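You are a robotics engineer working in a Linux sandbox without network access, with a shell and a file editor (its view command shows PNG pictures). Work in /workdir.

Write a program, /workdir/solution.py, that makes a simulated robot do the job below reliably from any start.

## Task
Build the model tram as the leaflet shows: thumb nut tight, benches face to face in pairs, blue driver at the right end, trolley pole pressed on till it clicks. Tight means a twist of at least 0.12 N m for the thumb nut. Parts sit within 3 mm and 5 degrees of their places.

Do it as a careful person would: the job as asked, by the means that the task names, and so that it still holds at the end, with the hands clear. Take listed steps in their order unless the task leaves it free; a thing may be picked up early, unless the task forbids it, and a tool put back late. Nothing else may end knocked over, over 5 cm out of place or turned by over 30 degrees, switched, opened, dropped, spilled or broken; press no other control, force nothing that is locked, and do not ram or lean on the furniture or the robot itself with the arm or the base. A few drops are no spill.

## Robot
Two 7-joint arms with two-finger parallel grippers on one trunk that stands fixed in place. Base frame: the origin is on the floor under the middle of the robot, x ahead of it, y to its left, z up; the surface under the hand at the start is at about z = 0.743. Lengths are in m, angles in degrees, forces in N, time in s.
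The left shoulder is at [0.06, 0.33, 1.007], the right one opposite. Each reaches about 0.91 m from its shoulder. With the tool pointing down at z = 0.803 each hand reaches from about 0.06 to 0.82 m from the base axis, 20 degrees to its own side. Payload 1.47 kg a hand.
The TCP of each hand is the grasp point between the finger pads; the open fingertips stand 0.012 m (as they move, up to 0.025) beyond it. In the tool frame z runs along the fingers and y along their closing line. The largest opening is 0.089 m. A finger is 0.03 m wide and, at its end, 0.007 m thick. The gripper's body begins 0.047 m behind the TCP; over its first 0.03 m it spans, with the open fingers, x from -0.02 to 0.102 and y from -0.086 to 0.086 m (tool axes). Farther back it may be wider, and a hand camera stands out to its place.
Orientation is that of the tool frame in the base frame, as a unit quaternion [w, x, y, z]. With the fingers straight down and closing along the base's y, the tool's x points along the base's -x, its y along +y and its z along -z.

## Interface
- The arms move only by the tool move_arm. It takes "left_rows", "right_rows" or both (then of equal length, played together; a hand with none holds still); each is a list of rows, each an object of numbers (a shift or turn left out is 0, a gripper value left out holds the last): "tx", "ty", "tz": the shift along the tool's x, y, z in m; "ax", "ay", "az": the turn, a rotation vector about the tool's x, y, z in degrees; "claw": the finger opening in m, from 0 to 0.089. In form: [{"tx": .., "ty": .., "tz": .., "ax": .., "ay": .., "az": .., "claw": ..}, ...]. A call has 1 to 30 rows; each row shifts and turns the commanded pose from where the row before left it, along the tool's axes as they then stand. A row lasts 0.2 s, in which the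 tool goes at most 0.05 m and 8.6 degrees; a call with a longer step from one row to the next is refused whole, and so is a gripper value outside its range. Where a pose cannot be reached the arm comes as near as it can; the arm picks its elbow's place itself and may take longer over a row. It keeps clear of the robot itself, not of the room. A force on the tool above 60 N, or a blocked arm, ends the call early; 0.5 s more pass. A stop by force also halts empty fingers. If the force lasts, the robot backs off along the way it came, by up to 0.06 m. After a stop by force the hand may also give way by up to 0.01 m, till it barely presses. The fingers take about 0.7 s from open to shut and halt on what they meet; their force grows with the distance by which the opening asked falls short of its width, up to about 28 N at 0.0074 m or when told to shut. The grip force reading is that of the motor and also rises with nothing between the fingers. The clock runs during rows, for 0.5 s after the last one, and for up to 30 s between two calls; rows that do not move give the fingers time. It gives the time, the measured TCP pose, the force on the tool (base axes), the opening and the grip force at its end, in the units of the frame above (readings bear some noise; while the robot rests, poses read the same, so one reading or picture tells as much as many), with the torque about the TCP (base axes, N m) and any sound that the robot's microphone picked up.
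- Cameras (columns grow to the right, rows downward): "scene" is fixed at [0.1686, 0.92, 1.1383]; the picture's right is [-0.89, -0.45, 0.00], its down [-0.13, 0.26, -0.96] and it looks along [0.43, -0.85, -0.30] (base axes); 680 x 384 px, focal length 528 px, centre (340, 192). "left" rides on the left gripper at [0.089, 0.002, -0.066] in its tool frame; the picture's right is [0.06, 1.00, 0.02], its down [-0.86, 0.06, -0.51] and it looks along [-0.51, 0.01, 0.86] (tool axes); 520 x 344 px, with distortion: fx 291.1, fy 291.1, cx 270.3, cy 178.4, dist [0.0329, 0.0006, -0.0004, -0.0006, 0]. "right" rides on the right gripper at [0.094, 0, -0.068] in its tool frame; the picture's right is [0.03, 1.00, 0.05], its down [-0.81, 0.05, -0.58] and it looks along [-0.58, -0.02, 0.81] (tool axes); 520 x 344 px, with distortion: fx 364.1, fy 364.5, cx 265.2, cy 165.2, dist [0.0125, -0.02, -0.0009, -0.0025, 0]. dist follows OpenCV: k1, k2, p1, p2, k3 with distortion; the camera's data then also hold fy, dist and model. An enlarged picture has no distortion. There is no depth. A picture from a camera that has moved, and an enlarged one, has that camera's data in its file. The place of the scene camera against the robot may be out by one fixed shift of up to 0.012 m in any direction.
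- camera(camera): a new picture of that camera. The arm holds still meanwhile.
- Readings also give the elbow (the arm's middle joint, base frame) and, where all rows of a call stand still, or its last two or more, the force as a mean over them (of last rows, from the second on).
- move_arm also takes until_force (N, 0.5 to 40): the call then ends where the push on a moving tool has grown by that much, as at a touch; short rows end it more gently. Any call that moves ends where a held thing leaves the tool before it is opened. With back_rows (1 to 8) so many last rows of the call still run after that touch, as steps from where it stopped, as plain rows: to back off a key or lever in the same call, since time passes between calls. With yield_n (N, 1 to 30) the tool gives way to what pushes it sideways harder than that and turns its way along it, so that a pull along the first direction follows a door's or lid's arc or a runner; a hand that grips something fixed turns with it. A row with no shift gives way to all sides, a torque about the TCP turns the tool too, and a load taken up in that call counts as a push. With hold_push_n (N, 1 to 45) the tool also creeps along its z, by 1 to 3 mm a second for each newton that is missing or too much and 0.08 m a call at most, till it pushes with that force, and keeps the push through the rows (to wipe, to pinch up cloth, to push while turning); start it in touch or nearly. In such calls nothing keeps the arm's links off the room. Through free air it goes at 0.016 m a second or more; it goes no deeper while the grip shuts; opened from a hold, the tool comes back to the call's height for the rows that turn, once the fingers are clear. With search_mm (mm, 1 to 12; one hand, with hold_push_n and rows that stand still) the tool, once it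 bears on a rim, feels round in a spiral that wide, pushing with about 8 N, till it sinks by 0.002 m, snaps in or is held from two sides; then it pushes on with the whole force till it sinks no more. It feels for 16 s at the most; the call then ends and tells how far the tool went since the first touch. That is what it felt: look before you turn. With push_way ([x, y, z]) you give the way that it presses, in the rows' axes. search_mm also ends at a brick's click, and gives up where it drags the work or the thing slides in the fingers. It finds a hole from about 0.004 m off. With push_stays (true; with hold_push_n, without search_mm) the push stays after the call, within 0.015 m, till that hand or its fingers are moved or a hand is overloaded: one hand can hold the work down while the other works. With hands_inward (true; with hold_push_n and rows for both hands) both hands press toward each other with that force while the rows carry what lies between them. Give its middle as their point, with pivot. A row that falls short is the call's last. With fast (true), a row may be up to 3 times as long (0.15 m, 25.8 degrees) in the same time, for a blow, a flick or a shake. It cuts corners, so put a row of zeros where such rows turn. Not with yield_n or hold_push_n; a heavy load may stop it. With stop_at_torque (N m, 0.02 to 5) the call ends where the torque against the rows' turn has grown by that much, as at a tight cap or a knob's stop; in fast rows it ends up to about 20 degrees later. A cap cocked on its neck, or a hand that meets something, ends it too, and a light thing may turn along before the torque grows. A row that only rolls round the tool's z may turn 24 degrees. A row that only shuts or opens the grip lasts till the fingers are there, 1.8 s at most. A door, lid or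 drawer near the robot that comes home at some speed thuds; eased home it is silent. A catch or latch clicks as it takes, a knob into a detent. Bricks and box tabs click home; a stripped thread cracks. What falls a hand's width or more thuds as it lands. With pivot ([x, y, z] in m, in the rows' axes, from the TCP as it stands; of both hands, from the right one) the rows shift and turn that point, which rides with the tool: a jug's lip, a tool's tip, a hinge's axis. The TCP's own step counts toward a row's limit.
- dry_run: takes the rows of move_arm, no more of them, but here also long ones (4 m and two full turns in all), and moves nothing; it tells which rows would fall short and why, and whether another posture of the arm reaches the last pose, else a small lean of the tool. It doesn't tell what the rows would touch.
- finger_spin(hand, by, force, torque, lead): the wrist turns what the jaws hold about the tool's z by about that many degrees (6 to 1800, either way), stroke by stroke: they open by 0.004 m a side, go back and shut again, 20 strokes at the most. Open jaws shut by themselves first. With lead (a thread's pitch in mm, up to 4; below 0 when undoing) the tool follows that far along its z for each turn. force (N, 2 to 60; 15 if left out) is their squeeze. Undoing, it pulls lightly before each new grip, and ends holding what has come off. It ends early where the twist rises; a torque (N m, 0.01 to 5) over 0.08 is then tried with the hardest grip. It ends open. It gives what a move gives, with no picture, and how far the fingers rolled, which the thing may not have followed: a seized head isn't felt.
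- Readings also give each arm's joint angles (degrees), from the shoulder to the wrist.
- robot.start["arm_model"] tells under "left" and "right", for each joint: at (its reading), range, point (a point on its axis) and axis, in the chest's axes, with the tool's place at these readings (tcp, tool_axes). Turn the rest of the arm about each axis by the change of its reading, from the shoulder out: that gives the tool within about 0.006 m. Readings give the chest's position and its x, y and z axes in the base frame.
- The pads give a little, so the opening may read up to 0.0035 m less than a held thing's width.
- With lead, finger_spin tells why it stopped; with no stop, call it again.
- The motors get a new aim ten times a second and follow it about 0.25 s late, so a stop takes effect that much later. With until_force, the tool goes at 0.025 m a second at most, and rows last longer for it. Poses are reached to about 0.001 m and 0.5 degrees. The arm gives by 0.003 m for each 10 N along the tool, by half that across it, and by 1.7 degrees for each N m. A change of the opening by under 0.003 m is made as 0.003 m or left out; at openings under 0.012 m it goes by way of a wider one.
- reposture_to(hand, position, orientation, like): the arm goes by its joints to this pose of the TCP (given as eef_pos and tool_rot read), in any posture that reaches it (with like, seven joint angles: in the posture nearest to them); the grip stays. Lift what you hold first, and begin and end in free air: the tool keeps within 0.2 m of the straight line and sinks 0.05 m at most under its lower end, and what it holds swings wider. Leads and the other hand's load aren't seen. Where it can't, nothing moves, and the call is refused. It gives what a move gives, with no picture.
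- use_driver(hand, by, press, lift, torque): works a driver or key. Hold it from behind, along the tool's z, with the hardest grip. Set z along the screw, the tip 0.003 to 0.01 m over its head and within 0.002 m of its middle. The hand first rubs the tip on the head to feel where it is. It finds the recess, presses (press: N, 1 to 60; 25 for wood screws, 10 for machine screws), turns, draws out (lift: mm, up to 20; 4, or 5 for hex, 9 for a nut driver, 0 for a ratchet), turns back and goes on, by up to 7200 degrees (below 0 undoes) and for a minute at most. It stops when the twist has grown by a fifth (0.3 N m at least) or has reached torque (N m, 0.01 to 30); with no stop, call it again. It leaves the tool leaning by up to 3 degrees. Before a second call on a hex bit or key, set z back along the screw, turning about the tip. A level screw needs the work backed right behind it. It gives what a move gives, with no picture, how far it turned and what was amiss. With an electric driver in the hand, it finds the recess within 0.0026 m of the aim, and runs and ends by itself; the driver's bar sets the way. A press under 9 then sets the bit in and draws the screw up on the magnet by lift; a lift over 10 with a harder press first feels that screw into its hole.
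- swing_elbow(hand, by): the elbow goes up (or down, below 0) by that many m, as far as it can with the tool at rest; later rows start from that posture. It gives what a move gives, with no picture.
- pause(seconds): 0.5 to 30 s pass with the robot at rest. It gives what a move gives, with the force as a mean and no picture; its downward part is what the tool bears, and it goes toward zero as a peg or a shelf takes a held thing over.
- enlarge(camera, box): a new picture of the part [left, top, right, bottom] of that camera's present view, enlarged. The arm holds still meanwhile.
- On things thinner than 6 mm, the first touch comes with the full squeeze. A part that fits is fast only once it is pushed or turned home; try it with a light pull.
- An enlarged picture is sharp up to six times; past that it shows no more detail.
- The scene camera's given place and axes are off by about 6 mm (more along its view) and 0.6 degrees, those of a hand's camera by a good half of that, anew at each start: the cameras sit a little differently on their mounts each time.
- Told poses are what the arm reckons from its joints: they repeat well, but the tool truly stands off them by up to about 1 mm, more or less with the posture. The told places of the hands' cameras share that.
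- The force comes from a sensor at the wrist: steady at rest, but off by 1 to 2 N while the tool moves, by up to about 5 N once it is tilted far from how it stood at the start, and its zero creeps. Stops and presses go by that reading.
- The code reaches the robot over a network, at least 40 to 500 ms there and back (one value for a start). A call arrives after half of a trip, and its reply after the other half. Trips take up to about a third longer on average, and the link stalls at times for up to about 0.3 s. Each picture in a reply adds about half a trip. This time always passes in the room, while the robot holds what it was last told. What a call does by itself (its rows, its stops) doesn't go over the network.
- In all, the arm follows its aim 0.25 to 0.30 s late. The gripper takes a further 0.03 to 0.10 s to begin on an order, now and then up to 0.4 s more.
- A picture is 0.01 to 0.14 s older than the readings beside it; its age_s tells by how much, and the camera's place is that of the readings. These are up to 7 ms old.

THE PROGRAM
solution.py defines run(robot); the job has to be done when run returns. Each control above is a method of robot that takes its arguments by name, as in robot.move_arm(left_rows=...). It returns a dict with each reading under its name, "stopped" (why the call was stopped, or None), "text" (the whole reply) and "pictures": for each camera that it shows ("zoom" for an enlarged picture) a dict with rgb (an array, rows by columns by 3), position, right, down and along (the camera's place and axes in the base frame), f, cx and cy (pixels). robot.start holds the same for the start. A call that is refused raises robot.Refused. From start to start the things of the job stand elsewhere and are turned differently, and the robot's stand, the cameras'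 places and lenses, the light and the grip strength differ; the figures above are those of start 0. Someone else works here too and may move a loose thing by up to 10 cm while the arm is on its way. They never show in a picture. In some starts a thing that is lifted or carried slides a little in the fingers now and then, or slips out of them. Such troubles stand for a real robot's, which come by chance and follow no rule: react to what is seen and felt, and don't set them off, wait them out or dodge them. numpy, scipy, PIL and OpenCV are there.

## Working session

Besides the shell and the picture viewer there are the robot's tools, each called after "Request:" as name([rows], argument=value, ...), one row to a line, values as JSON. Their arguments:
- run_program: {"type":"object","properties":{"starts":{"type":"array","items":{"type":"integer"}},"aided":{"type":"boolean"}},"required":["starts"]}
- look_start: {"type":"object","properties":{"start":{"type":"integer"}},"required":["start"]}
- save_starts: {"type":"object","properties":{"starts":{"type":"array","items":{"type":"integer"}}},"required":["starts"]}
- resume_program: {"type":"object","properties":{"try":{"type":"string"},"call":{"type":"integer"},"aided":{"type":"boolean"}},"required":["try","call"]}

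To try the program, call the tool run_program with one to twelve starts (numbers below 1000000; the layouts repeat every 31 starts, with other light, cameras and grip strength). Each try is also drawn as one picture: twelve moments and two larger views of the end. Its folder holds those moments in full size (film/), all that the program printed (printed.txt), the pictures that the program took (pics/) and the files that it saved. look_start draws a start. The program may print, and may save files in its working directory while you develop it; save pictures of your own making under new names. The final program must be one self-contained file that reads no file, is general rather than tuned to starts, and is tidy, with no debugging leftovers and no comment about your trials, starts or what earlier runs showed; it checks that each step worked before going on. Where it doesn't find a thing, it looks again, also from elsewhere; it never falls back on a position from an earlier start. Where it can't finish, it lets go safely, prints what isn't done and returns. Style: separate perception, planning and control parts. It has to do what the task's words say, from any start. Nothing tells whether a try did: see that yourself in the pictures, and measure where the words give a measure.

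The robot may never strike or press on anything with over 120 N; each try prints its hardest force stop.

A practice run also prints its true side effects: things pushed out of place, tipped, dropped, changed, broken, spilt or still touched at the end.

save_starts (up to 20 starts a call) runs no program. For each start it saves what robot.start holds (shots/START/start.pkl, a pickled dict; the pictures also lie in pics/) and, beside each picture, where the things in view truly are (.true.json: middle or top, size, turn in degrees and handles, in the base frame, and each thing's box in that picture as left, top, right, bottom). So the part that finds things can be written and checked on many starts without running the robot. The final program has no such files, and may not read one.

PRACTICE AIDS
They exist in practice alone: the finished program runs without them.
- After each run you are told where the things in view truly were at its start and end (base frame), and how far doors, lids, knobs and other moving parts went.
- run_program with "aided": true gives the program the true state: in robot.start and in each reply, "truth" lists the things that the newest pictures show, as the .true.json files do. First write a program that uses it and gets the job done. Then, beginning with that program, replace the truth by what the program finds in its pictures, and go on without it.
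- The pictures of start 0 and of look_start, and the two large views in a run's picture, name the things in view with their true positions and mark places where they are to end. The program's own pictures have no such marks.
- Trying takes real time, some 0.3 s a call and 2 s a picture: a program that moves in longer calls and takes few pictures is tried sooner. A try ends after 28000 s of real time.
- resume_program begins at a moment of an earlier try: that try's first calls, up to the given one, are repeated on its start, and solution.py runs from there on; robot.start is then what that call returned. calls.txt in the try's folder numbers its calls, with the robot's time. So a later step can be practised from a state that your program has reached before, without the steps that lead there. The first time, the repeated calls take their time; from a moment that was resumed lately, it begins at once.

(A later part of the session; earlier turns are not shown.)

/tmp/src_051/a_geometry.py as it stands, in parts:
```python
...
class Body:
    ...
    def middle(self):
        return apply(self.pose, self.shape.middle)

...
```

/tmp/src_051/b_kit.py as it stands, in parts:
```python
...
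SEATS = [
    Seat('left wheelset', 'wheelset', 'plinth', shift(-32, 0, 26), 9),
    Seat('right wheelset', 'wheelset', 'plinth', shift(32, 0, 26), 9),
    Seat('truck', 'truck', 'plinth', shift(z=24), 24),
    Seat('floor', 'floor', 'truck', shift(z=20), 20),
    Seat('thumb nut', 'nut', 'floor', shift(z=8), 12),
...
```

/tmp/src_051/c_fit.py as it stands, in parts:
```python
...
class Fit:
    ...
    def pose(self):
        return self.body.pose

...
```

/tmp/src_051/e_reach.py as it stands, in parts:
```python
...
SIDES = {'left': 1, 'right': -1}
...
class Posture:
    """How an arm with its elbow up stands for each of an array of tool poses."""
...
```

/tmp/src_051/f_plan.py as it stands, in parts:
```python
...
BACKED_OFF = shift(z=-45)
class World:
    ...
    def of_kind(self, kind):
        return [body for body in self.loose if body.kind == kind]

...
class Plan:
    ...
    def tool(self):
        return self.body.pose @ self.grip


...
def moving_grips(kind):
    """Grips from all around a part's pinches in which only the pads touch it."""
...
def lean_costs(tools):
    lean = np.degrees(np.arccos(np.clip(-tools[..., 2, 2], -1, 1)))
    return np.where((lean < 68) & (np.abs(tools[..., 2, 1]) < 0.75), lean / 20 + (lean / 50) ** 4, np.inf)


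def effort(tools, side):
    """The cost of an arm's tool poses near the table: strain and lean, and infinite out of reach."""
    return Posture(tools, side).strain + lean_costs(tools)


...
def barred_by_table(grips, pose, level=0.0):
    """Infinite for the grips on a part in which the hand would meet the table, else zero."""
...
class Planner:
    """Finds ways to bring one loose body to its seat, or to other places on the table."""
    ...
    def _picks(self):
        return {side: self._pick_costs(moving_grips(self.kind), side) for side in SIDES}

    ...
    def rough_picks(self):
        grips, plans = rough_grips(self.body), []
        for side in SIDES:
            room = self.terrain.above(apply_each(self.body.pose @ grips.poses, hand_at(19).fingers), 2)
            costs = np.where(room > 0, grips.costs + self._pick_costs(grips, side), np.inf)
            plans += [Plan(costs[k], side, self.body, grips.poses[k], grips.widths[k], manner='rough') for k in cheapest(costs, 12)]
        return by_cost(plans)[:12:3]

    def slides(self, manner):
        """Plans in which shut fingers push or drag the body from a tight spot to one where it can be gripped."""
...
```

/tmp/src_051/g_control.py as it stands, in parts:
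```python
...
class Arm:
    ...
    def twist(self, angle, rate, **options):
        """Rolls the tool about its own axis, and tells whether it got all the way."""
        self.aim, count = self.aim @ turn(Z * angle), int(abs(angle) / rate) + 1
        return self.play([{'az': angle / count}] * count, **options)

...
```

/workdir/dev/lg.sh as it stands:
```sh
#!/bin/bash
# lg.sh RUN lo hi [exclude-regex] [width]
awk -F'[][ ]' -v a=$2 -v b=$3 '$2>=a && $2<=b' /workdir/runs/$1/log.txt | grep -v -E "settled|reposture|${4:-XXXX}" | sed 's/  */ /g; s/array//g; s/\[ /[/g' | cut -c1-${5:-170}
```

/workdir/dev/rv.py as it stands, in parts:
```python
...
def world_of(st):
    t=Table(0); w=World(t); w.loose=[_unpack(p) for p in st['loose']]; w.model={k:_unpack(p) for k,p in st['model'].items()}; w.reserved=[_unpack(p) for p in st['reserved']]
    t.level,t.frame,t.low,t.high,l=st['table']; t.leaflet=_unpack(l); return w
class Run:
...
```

```bash
cd /workdir && dev/lg.sh 051_start29 797 1026 'genexpr|note' 330 | head -40; cd dev; cat > t45.py <<'E'
from rv import *
R=Run('051_start29')
for n,m in sorted(R.meta.items()):
    if 797<n<1026 and m['tag']=='locate':
        t=m['tool']@inv(BACKED_OFF); P=Posture(t,m['side']); w=world_of(m['state']); print(n,t[:3,3].round(),t[:3,2].round(2),t[:3,1].round(2),'stretch',P.stretch.round(),'bend',P.bend.round(),'roll',P.roll.round(),'twist',P.twist.round(),m['opening'])
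E
python3 t45.py
```

```text
[797 1420s] fit inspect_model plinth q=0.74 n=1852 [-0.23 -0.6 -0.05 0. -0. -0.08]
[797 1420s] INSPECTED 10 []
[797 1420s] PLAN roof left roof [922. 292. 752.] cost 27.3 w6.0 lean 45 up [0. -0. 1.] [560. -260. 736.] [0. 0. 1.] to 45
[805 1444s] fit _fit_or_forget roof q=0.91 n=797 [-0.26 -0.27 -0.01 -0. -0. 0.03]
[809 1452s] SETBACK the fingers met something on their way to the roof 1
[838 1504s] PIN roof [918. 293. 752.] 12 (([919., 293., 751.]), ([-0., -0., 1.])) 0.81
[838 1504s] PLAN roof left roof [919. 293. 751.] cost 27.1 w6.0 lean 45 up [-0. -0. 1.] [560. -260. 736.] [0. 0. 1.] to 45
[845 1520s] fit _fit_or_forget roof q=0.91 n=794 [0.06 0.62 -0.02 -0. -0. 0.08]
[849 1528s] SETBACK the fingers met something on their way to the roof 1
[878 1580s] PIN roof [922. 292. 752.] 12 (([922., 292., 751.]), ([-0., -0., 1.])) 0.9
[878 1580s] PLAN roof left roof [922. 292. 751.] cost 32.0 w6.0 lean 60 up [-0. -0. 1.] [560. -260. 736.] [0. 0. 1.] to 60
[882 1592s] fit _fit_or_forget roof q=0.82 n=601 [0.04 -0.07 0.12 -0. -0. 0.01]
[886 1600s] grasp 6.0/6.0 [-0.43 0. -0.57 -0. -0. 0. ] [-0.4 0.4 2.4]
[894 1616s] < move_arm left hand out of reach, approached as far as the arm can: row 2 (row 2: the arm is stretched; short by 0.019 m and 1.0 degrees)
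[894 1616s] SETBACK the left arm fell short 1
[895 1616s] < dry_run left hand would fall short: row 10, 11, 12, 13 (row 10: joint 7 at its end (1 is at the shoulder); short by 0.018 m and 2.0 degrees; another posture of the arm reaches the last pose)
[896 1616s] < dry_run left hand would fall short: row 9, 10, 11, 12 (row 9: joint 7 at its end (1 is at the shoulder); short by 0.017 m and 2.0 degrees; another posture of the arm reaches the last pose)
[901 1633s] felt False 3.28 above goal; xy [0.8 -2. ] F [-1.4 1. 3.7]
[931 1685s] PIN roof [832. 96. 753.] 12 (([832., 95., 751.]), ([0., 0., 1.])) 0.81
[931 1685s] PLAN roof left roof [832. 95. 751.] cost 20.5 w6.0 lean 30 up [0. 0. 1.] [560. -230. 736.] [0. 0. 1.] to 30
[936 1698s] fit _fit_or_forget roof q=0.91 n=835 [0.2 -0.32 -0.05 -0. 0. 0.04]
[940 1707s] SETBACK the fingers met something on their way to the roof 1
[969 1758s] PIN roof [835. 94. 752.] 12 (([836., 94., 751.]), ([-0., -0., 1.])) 0.71
[969 1758s] PLAN roof left roof [836. 94. 751.] cost 20.7 w6.0 lean 30 up [-0. -0. 1.] [560. -260. 736.] [0. 0. 1.] to 30
[974 1772s] fit _fit_or_forget roof q=0.91 n=837 [0.06 -0.12 -0.03 0. 0. -0.01]
[978 1782s] SETBACK the fingers met something on their way to the roof 1
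[1007 1833s] PIN roof [837. 94. 752.] 12 (([838., 94., 751.]), ([0., 0., 1.])) 0.9
[1007 1833s] PLAN roof left roof [838. 94. 751.] cost 21.9 w6.0 lean 30 up [0. 0. 1.] [560. -200. 736.] [0. 0. 1.] to 30
[1012 1847s] fit _fit_or_forget roof q=0.89 n=759 [0.38 -0.03 -0.2 -0. 0. 0.07]
[1016 1855s] grasp 6.0/6.0 [-1.07 0. 1.2 0. -0.42 -0. ] [-0.2 -0.1 3.5]
[1021 1866s] fit check_load roof q=0.77 n=582 [1.79 -0.36 0.06 0.04 -0.43 0.13]
[1021 1866s] fit check_load roof q=0.79 n=601 [0.98 0.25 0.89 -0.07 -1.32 0.01]
[1023 1871s] felt True 5.70 above goal; xy [-0.45 0.03] F [-0.1 -0.3 0.4]
[1025 1875s] PLAN roof right roof [560. -200. 751.] cost 0.0 w56 lean 0 up [0. 0. 1.] seat
805 [915. 294. 785.] [ 0.71 -0.06 -0.7 ] [-0.09 -1.    0.  ] stretch 635.0 bend 12.0 roll -10.0 twist 8.0 19.900000000000002
845 [911. 294. 783.] [ 0.7  -0.06 -0.71] [-0.09 -1.   -0.  ] stretch 632.0 bend 11.0 roll -10.0 twist 9.0 19.7
882 [914. 297. 784.] [ 0.71 -0.5  -0.5 ] [-0.58 -0.82  0.  ] stretch 645.0 bend 33.0 roll -94.0 twist 75.0 20.400000000000002
936 [822.  98. 783.] [ 0.48 -0.14 -0.87] [-0.27 -0.96  0.  ] stretch 610.0 bend 25.0 roll 3.0 twist -1.0 19.7
974 [825.  97. 783.] [ 0.48 -0.13 -0.87] [-0.27 -0.96 -0.  ] stretch 613.0 bend 26.0 roll 3.0 twist -2.0 19.900000000000002
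1012 [835.  95. 787.] [ 0.48 -0.14 -0.87] [-0.27 -0.96  0.  ] stretch 622.0 bend 28.0 roll 2.0 twist -1.0 19.7
```

```bash
cd /workdir && dev/lg.sh 051_start136 630 690 'genexpr|note|felt' 200 | head -48; dev/lg.sh 051_start136 996 1225 'genexpr|note|fit' 250
```

```text
[630 994s] fit _fit_or_forget side q=0.82 n=1059 [0.1 0.04 -0.2 0. -0. 0.14]
[630 994s] mark side 0.6119171
[630 994s] fit _read_mark side q=0.82 n=1062 [0.13 -0.04 -0.14 -0. -0. -0.01]
[630 994s] PLAN near side left side [571. 433. 769.] cost 0.0 w4 lean 0 up [-0. 0. 1.] seat
[638 1008s] fit _fit_or_forget side q=0.84 n=474 [-0.07 -0.01 -0. 0. 0. 0. ]
[642 1015s] grasp 4.1/4 [-0.55 0. -0.16 0. -0.32 0. ] [-0.6 0.1 0.5]
[647 1024s] fit check_load side q=0.81 n=323 [1.84 -0.53 0.06 -0.38 -0.68 0.03]
[647 1024s] fit check_load side q=0.81 n=325 [1.42 -0.42 1.83 -0.31 -0.99 0.03]
[647 1024s] fit line_up floor q=0.76 n=526 [-1.02 0.92 -0.54 -0. -0. 0.28]
[650 1029s] fit check_load side q=0.83 n=322 [-0.03 -0.2 0.05 -0.08 -0.47 -0.07]
[650 1029s] fit check_load side q=0.85 n=331 [-0.82 -0.02 3.44 0.19 -0.04 -0.09]
[650 1029s] fit line_up floor q=0.82 n=439 [-0.06 0.38 -0.14 -0. 0. -0.08]
[653 1038s] slipped in: F [-1.3 1.1 -0.1] at [0.81 0.15 5.97]
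[654 1039s] HEIGHT near side 4.87 F [-0.6 0.7 0.1] T [-0.01 -0.1 0. ] off [0.63 0.16 4.87]
[656 1040s] fit check_load side q=0.81 n=313 [-0.53 0.12 -0. 0.04 -0.63 0.1 ]
[656 1040s] fit check_load side q=0.80 n=309 [-0.67 0.09 -0.66 0.06 -1.92 0.15]
[656 1040s] fit line_up floor q=0.72 n=383 [0.18 -0.37 -0.08 -0. -0. 0.1 ]
[660 1051s] slipped in: F [-0.7 0.3 0. ] at [0.48 0.96 5.74]
[661 1052s] HEIGHT near side 5.24 F [-0.8 0.4 0.4] T [-0.06 -0.13 -0.01] off [-0.22 0.66 5.24]
[663 1053s] fit check_load side q=0.81 n=315 [0.4 -0.21 0.02 -0.17 0.31 -0.19]
[663 1053s] fit check_load side q=0.82 n=315 [-0.18 -0.19 0.34 -0.16 -0.51 -0.13]
[663 1053s] fit line_up floor q=0.72 n=390 [-1.02 -0.07 -0.02 -0. -0. -0.11]
[667 1064s] slipped in: F [-1.1 0.4 0. ] at [1.48 0.57 5.44]
[668 1065s] HEIGHT near side 5.34 F [-0.8 0.4 0.5] T [-0.08 -0.12 -0.01] off [1.41 0.37 5.34]
[670 1066s] fit check_load side q=0.81 n=316 [0.13 -0.17 0.02 -0.02 0.13 0.06]
[670 1066s] fit check_load side q=0.82 n=318 [-0.55 -0.16 0.75 0.07 -0.66 0.14]
[670 1066s] fit line_up floor q=0.72 n=391 [-0.52 0.69 -0.11 -0. -0. 0.01]
[674 1077s] slipped in: F [-2.1 3.4 2. ] at [-0. 0.9 5.75]
[675 1078s] HEIGHT near side 5.44 F [-1.5 2.5 1.3] T [0.06 -0.09 -0.08] off [-0.07 0.93 5.44]
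[677 1079s] fit check_load side q=0.82 n=313 [-0.45 0.05 0.01 0.1 -0.61 0.13]
[677 1079s] fit check_load side q=0.82 n=320 [-0.69 0.09 0.9 0.23 -0.72 0.14]
[677 1079s] fit line_up floor q=0.73 n=401 [-0.62 -0.59 -0.05 -0. -0. -0.04]
[681 1090s] slipped in: F [-0.9 -0.1 0.5] at [2.04 1.06 5.39]
[682 1091s] HEIGHT near side 5.39 F [-0.8 0. 0.7] T [0.02 -0.1 -0.02] off [2.14 0.86 5.39]
[684 1092s] fit check_load side q=0.81 n=310 [0.01 0.24 0.01 -0.01 -0.07 -0.06]
[684 1092s] fit check_load side q=0.81 n=304 [-0.46 0.26 0.24 0.08 -1.38 -0. ]
[684 1092s] fit line_up floor q=0.73 n=382 [-0.3 0.92 -0.1 0. -0. 0.03]
[688 1103s] slipped in: F [-1.1 1.2 4.3] at [-1.55 0.79 8.17]
[689 1104s] HEIGHT near side 7.77 F [-0.8 -0.1 1.3] T [0.03 -0.16 -0.03] off [-1.28 0.49 7.77]
[690 1105s] SETBACK the near side does not go in 1
[1000 1588s] PIN pole [897. -248. 745.] 12 (([900., -247., 745.]), ([0.18, 0.98, 0.02])) 0.81
[1000 1588s] PLAN trolley pole right pole [900. -247. 745.] cost 3.9 w0 lean 50 up [0.2 1. 0. ] PUSHING
[1029 1643s] PIN pole [899. -247. 745.] 12 (([900., -247., 745.]), ([0.17, 0.98, 0.02])) 0.82
[1029 1643s] PLAN trolley pole right pole [900. -247. 745.] cost 3.9 w0 lean 50 up [0.2 1. 0. ] PUSHING
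[1055 1686s] PIN pole [899. -247. 745.] 12 (([900., -248., 745.]), ([0.19, 0.98, 0.03])) 0.81
[1055 1686s] PLAN trolley pole right pole [900. -248. 745.] cost 4.5 w0 lean 50 up [0.2 1. 0. ] PUSHING
[1085 1735s] PIN pole [899. -247. 745.] 12 (([900., -247., 745.]), ([0.18, 0.98, 0.02])) 0.81
[1085 1735s] PLAN trolley pole right pole [900. -247. 745.] cost 4.6 w0 lean 50 up [0.2 1. 0. ] PUSHING
[1115 1783s] PIN pole [899. -247. 745.] 12 (([900., -247., 745.]), ([0.18, 0.98, 0.03])) 0.81
[1115 1783s] PLAN trolley pole right pole [900. -247. 745.] cost 4.9 w0 lean 50 up [0.2 1. 0. ] PUSHING
[1145 1834s] PIN pole [899. -246. 745.] 12 (([900., -247., 745.]), ([0.18, 0.98, 0.03])) 0.79
[1145 1834s] PLAN trolley pole right pole [900. -247. 745.] cost 4.9 w0 lean 50 up [0.2 1. 0. ] PUSHING
[1175 1883s] PIN pole [899. -247. 745.] 12 (([900., -247., 745.]), ([0.18, 0.98, 0.02])) 0.81
[1175 1883s] PLAN trolley pole right pole [900. -247. 745.] cost 4.1 w0 lean 50 up [0.2 1. 0. ] DRAGGING
[1183 1911s] < pushed 5 ([3.8, -0.4, 5.0], 0.764)
[1205 1941s] PIN pole [899. -247. 745.] 12 (([900., -247., 745.]), ([0.17, 0.98, 0.01])) 0.81
[1205 1941s] PLAN trolley pole right pole [900. -247. 745.] cost 33.4 w24.0 lean 45 up [0.2 1. 0. ] [643. -355. 749.] [0.2 1. 0. ] to 45
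[1213 1962s] grasp 23.9/24.0 [0.23 0. -0.09 -0. 0.03 -0. ] [0.7 1.2 0.5]
[1221 1975s] felt True 5.16 above goal; xy [0.15 -0.02] F [0.9 0.9 0.2]
[1223 1978s] PLAN trolley pole right pole [640. -320. 745.] cost 15.0 w2.3 lean 38 up [0.2 1. 0. ] handover [650. -179. 808.]
```

```bash
cd /workdir/dev && cat > t45.py <<'E'
from rv import *
R=Run('051_start136')
print([(n,m['tag']) for n,m in sorted(R.meta.items()) if 985<n<1012 or 644<n<652])
n=max(k for k in R.states if k<=1029); w=world_of(R.states[n]); seat=SEATS[-1]
b=w.of_kind('pole')[0]; print(n,b.pose.round(2),[(o.kind,o.middle.round()) for o in w.loose])
P=Planner(w,b)
for side in SIDES: print(side,np.isfinite(P._picks[side]).sum(),np.sort(P._picks[side])[:5].round(1))
g=moving_grips('pole'); t=b.pose@g.poses; e=effort(t,'right'); bt=barred_by_table(g,b.pose,w.table.level-0.2); print(np.isfinite(e).sum(),np.isfinite(e+bt).sum(),np.isfinite(bt+lean_costs(t)).sum(), np.sort(Posture(t[np.isfinite(bt+lean_costs(t))],'right').stretch)[:10].round())
for m in ('pushing','dragging'):
  for p in P.slides(m): print(m,p.tool[:3,3].round(),p.tool[:3,2].round(2),(p.goal-b.pose)[:3,3].round())
print([(p.side,round(p.cost,1)) for p in P.rough_picks()])
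E
python3 t45.py; K=0.7 python3 rv.py 051_start136 990-1000
```

```text
[(647, 'line_up'), (650, 'line_up'), (987, 'check_seated'), (992, '_pin_down'), (996, '_pin_down'), (1000, '_pin_down'), (1007, 'locate')]
1018 [[  -0.3     0.03   -0.95  915.16]
 [  -0.94    0.13    0.3  -278.96]
 [   0.13    0.99   -0.01  748.66]
 [   0.      0.      0.      1.  ]] [('peg', array([ 770., -190.,  744.])), ('tray', array([483., 500., 740.])), ('rack', array([593., 432., 741.])), ('pole', array([ 899., -247.,  745.]))]
left 0 [inf inf inf inf inf]
right 1 [5.1 inf inf inf inf]
205 13 234 [637. 637. 637. 637. 642. 644. 644. 645. 645. 646.]
pushing [ 848. -219.  767.] [ 0.57  0.52 -0.64] [ 17. -18.   0.]
pushing [ 860. -273.  767.] [ 0.64 -0.41 -0.64] [14. 21.  0.]
pushing [ 865. -294.  767.] [ 0.73 -0.23 -0.64] [ 8. 24.  0.]
dragging [ 879. -236.  776.] [ 0.73 -0.23 -0.64] [-11.  22.   0.]
dragging [ 876. -240.  777.] [ 0.73 -0.23 -0.64] [-24.   8.   0.]
dragging [ 881. -261.  790.] [ 0.68  0.35 -0.64] [ -8. -24.   0.]
[]
```

View /workdir/dev/v/a.png

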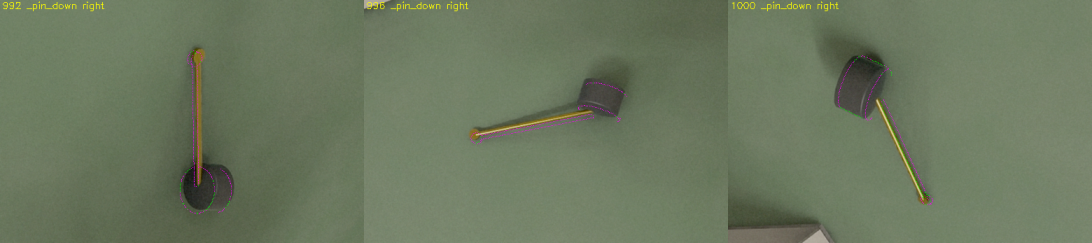

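```bash
cd /workdir && dev/lg.sh 051_start132 852 1060 'note|inspect_model|genexpr> (side|cab)' 200 | head -70; cd dev; python3 t29.py 2>&1 | head -3; cat t29.py
```

```text
[852 1465s] fit _is_seated roof q=0.83 n=339 [0.38 0.75 -1.11 -0. 0. -0.12]
[852 1465s] fit <genexpr> box q=0.95 n=434 [-0.34 0.26 1.36 0. 0. 0.17]
[852 1465s] fit <genexpr> box q=0.97 n=436 [-0.34 0.51 1.74 0.09 0.17 0.05]
[852 1465s] PLAN left destination box right box [680. -120. 739.] cost 0.0 w26 lean 0 up [-0. -0. 1.] seat
[856 1471s] fit _fit_or_forget box q=0.93 n=798 [0.73 -0.79 0.13 -0. 0. 0.27]
[860 1478s] grasp 26.1/26 [-0.87 0. 1.01 0. -0.07 0. ] [-0.8 0.5 2.8]
[866 1488s] fit check_load box q=0.87 n=811 [-0.19 0.55 0.39 -0. -0.32 0.15]
[866 1488s] fit check_load box q=0.88 n=809 [-0.48 0.54 0.71 -0.01 -0.26 0.2 ]
[866 1488s] fit line_up roof q=0.92 n=597 [-0.62 0.39 -1.26 0. -0. -0.09]
[870 1492s] fit check_load box q=0.94 n=963 [-0.09 0.01 -0.03 0.03 0.35 -0.1 ]
[870 1492s] fit check_load box q=0.94 n=964 [-0.08 0.01 -0.04 0.05 0.41 -0.1 ]
[870 1492s] fit line_up roof q=0.80 n=675 [0.04 -0.33 -0.21 0. 0. -0.04]
[872 1497s] felt False 0.82 above goal; xy [0.07 0.42] F [-0.8 0. 2.4]
[873 1502s] slipped in: F [-0.6 0.3 0.7] at [0.12 -0.39 0.47]
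[874 1504s] felt True 4.27 above goal; xy [0.79 0.25] F [-0.8 0.6 1.3]
[874 1504s] HEIGHT left destination box -0.73 F [-0.8 0.6 1.3] T [-0.1 -0.09 0. ] off [0.37 -0.76 -0.73]
[877 1507s] fit _is_seated roof q=0.72 n=316 [0.12 -0.91 -0.74 -0. 0. 0.28]
[877 1507s] fit <genexpr> box q=0.97 n=435 [0.47 0.19 0.98 -0. 0. -0.1 ]
[877 1507s] fit <genexpr> box q=0.98 n=435 [0.41 0.01 1.2 -0.41 0.54 0.2 ]
[890 1528s] PIN pole [650. -424. 738.] 12 (([650., -425., 739.]), ([0.17, 0.99, 0.01])) 0.84
[890 1528s] PLAN trolley pole right pole [650. -425. 739.] cost 23.7 w24.0 lean 10 up [0.2 1. 0. ] [523. -515. 743.] [0.2 1. 0. ] to 10
[894 1548s] fit _fit_or_forget pole q=0.88 n=426 [0.01 -0.04 0. 0. 0. -0.07]
[898 1555s] grasp 24.1/24.0 [0.63 0. -0.34 0. -0.13 0. ] [-0.3 0.5 1.3]
[903 1562s] fit check_load pole q=0.88 n=286 [-0.25 0.03 0.25 0.09 -0.29 0.06]
[903 1562s] fit check_load pole q=0.88 n=289 [-0.41 0.03 0.55 -0.1 -0.12 0.08]
[905 1567s] felt True 4.73 above goal; xy [-0.23 -0.33] F [-0.3 0.9 0.8]
[907 1570s] PLAN trolley pole right pole [520. -480. 739.] cost 13.6 w2.3 lean 38 up [0.2 1. 0. ] handover [724. 60. 802.]
[912 1578s] fit _fit_or_forget pole q=0.82 n=386 [0.3 1.81 -0.03 -0. -0. -0.24]
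[916 1586s] grasp 4.0/2.3 [0.31 0. -0.03 -0. -0.04 -0. ] [0.1 1.4 0.6]
[918 1588s] fit check_load pole q=0.83 n=131 [-0.25 -0.14 0.21 -0.05 -0.83 -0.19]
[918 1588s] fit check_load pole q=0.85 n=131 [-1.65 -0.06 1.89 0.02 -1.15 -0.21]
[927 1606s] fit check_load pole q=0.84 n=528 [-1.48 0.1 1.15 -0.23 0.5 -0.15]
[927 1606s] fit check_load pole q=0.85 n=531 [-1.51 0.18 1.18 -0.73 0.52 0.02]
[931 1613s] grasp 24.1/24 [0.21 0. 0.04 0. -0.03 0. ] [-1. 1. 1.3]
[938 1624s] fit check_load pole q=0.88 n=508 [0.32 0.6 -0.26 1.19 -0.43 -0.53]
[938 1624s] fit check_load pole q=0.88 n=508 [0.32 0.59 -0.26 0.99 -0.43 -0.62]
[942 1629s] fit check_load pole q=0.86 n=553 [-0.29 -0.42 0.01 -0.05 -0.76 -0.12]
[942 1629s] fit check_load pole q=0.87 n=550 [-0.65 -0.46 0.59 0.09 1.34 0.13]
[942 1629s] swivel -0.4999662881188704 to place -0.4552628135069812
[942 1629s] fit line_up roof q=0.87 n=479 [-0.04 0.27 -1.66 0. -0. -0.21]
[946 1632s] fit check_load pole q=0.85 n=566 [0.33 -0.18 -0. 0.01 -0.1 -0.06]
[946 1632s] fit check_load pole q=0.87 n=566 [0.07 -0.19 0.52 0.14 2.13 0.1 ]
[946 1632s] swivel 3.4859051200104594e-16 to place 0.3040049960841063
[946 1632s] fit line_up roof q=0.90 n=394 [0.09 0.02 0.03 -0. -0. -0.01]
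[949 1638s] felt False 0.07 above goal; xy [-0.22 0.22] F [-1.2 0.5 0.6]
[949 1638s] HEIGHT trolley pole 3.05 F [-1.2 0.5 0.6] T [-0.1 -0.19 0. ] off [0.37 0.31 3.05]
[952 1641s] fit check_heading pole q=0.88 n=401 [-0.36 0.91 0.02 -0. 0. -1.41]
[952 1641s] swivel -0.24999999981077514 to place -1.658818089193988
[953 1641s] fit _is_seated roof q=0.85 n=334 [-0.14 0.42 0.23 0. -0. 0.04]
[953 1641s] fit <genexpr> pole q=0.89 n=379 [-0.39 -0.05 0.51 -0. 0. -1.49]
[953 1641s] fit <genexpr> pole q=0.90 n=387 [-0.36 0.29 1. -0.39 1. -2.08]
[960 1656s] < pushed 12 ([-3.8, 2.3, 12.2], 0.8912)
[961 1660s] < pushed 20 ([-6.5, 3.0, 19.2], 0.891)
[962 1664s] < pushed 28 ([-8.9, 5.2, 29.0], 0.8907)
[963 1668s] < pushed 36 ([-10.1, 7.1, 35.7], 0.8912)
[964 1672s] < move_arm heard: snap
[964 1672s] < pushed 45 ([-12.6, 9.4, 44.1], 0.8904)
[965 1675s] < pushed 1 ([-1.0, 0.6, 2.6], 0.8907)
[990 1691s] fit <genexpr> roof q=0.88 n=1207 [-0.07 0.21 0.14 -0. 0. -0.02]
[990 1691s] fit <genexpr> roof q=0.88 n=1217 [-0.03 0.41 0.25 -0.24 0.76 -0.01]
[990 1691s] fit <genexpr> box q=0.94 n=713 [0.29 -0.09 -0.69 -0. 0. -0.36]
[990 1691s] fit <genexpr> box q=0.94 n=712 [0.29 -0.07 -0.79 -0.31 -0.09 -0.38]
[990 1691s] fit <genexpr> box q=0.59 n=802 [-1.5 0.12 2.02 0. 0. 3.49]
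[990 1691s] fit <genexpr> box q=0.89 n=892 [-4.09 0.38 2.55 1.21 15.01 0.07]
[990 1691s] fit <genexpr> pole q=0.82 n=967 [0. 0.46 -0.6 0. -0. 0.21]
[990 1691s] fit <genexpr> pole q=0.84 n=972 [-0.05 0.24 -0.57 0.66 -0.29 0.23]
[1000 1710s] fit _is_seated floor q=0.77 n=436 [0.65 0.16 0.05 0. 0. -0.22]
[1000 1710s] SECOND LOOK near side True
[1008 1724s] fit _is_seated floor q=0.87 n=274 [-0.12 0.17 0.25 0. 0. -0.08]
[1008 1724s] SECOND LOOK far side False
Traceback (most recent call last):
  File "/workdir/dev/t29.py", line 3, in <module>
    R=Run(sys.argv[1]); last={}
# truth history of things: python3 t29.py RUN name
from rv import *
R=Run(sys.argv[1]); last={}
for n,d in R.meta.items():
    t=d['truth']; ts=t if isinstance(t,list) else sum(t.values(),[]) if t else []
    for x in ts:
        if sys.argv[2] in x['name']:
            p=next((v for k,v in x.items() if isinstance(v,list) and len(v)==3),None); p=np.round(np.array(p)*1000)
            seen=last.setdefault(x['name'],[]); m=[s for s in seen if np.linalg.norm(s[0]-p)<6]
            if m: m[0][2]=n
            else: seen.append([p,n,n])
for k,v in last.items(): print(k,[(p.astype(int).tolist(),a,b) for p,a,b in v])
```

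```bash
cd /workdir/dev && cat > t45.py <<'E'
from rv import *
R=Run('051_start132')
for n,d in sorted(R.meta.items()):
    if 870<n<992:
        t=d['truth']; ts=t if isinstance(t,list) else sum(t.values(),[]) if t else []
        print(n,d['tag'],[(x['name'][-5:],(np.array(x['centre'])*1000).round(1).tolist(),x.get('tilt')) for x in ts if ('box' in x['name'] and x['centre'][1]<0) or 'roof' in x['name']])
E
python3 t45.py | cut -c1-200 | head -24
```

```text
877 check_seated [(' roof', [553.0, 16.0, 843.0], 0)]
882 _pin_down [(' roof', [553.0, 16.0, 843.0], 0)]
886 _pin_down [(' roof', [553.0, 16.0, 843.0], 0)]
890 _pin_down [(' roof', [553.0, 16.0, 843.0], 0)]
894 locate [(' roof', [553.0, 16.0, 843.0], 0)]
903 set_down [(' roof', [553.0, 16.0, 843.0], 0)]
912 locate [(' roof', [553.0, 16.0, 843.0], 0)]
918 hand_over [(' roof', [553.0, 16.0, 843.0], 0)]
926 hand_over [(' roof', [553.0, 16.0, 843.0], 0)]
927 hand_over [(' roof', [553.0, 16.0, 843.0], 0)]
938 hand_over [(' roof', [553.0, 16.0, 843.0], 0)]
941 line_up [(' roof', [553.0, 16.0, 843.0], 0)]
942 line_up [(' roof', [553.0, 16.0, 843.0], 0)]
945 line_up [(' roof', [553.0, 16.0, 843.0], 0)]
946 line_up [(' roof', [553.0, 16.0, 843.0], 0)]
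952 check_heading [(' roof', [553.0, 16.0, 843.0], 0)]
953 check_seated [(' roof', [553.0, 16.0, 843.0], 0)]
970 inspect_model [(' roof', [553.0, 17.0, 843.0], 0)]
971 inspect_model [(' roof', [553.0, 17.0, 843.0], 0)]
972 inspect_model [(' roof', [553.0, 17.0, 843.0], 0)]
973 inspect_model [(' roof', [553.0, 17.0, 843.0], 0)]
974 inspect_model [(' roof', [553.0, 17.0, 843.0], 0)]
975 inspect_model [(' roof', [553.0, 17.0, 843.0], 0)]
976 inspect_model [(' roof', [553.0, 17.0, 843.0], 0)]
```

```bash
cd /workdir/dev && cat at.py | head -20; python3 at.py 051_start132 877 990 541 -76 845 12
```

```text
# at.py RUN lo hi x y z [max]: views that show a point, cropped around it
from rv import *
R=Run(sys.argv[1]); lo,hi,*P=map(float,sys.argv[2:7]); ims=[]
for n,d in R.meta.items():
    p=apply(inv(d['pose']),np.array(P)); u=p[:2]/p[2]*d['f']+(d['cx'],d['cy'])
    if lo<=n<=hi and 0<u[0]<520 and 0<u[1]<344 and len(ims)<int((sys.argv+[12])[7]):
        v=R.view(n); im=overlay(v,[] if os.environ.get('RAW') else [b for b in v.world.bodies() if b.kind!='leaflet'],scale=1); k=260/(float(os.environ.get('W',120))*d['f']/p[2])
        im=cv2.warpAffine(im,np.array([[k,0,130-k*u[0]],[0,k,110-k*u[1]]]),(260,220)); cv2.putText(im,f'{n} {v.tag}',(3,12),0,.45,(0,255,255)); ims.append(im)
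sheet(ims,6)
```

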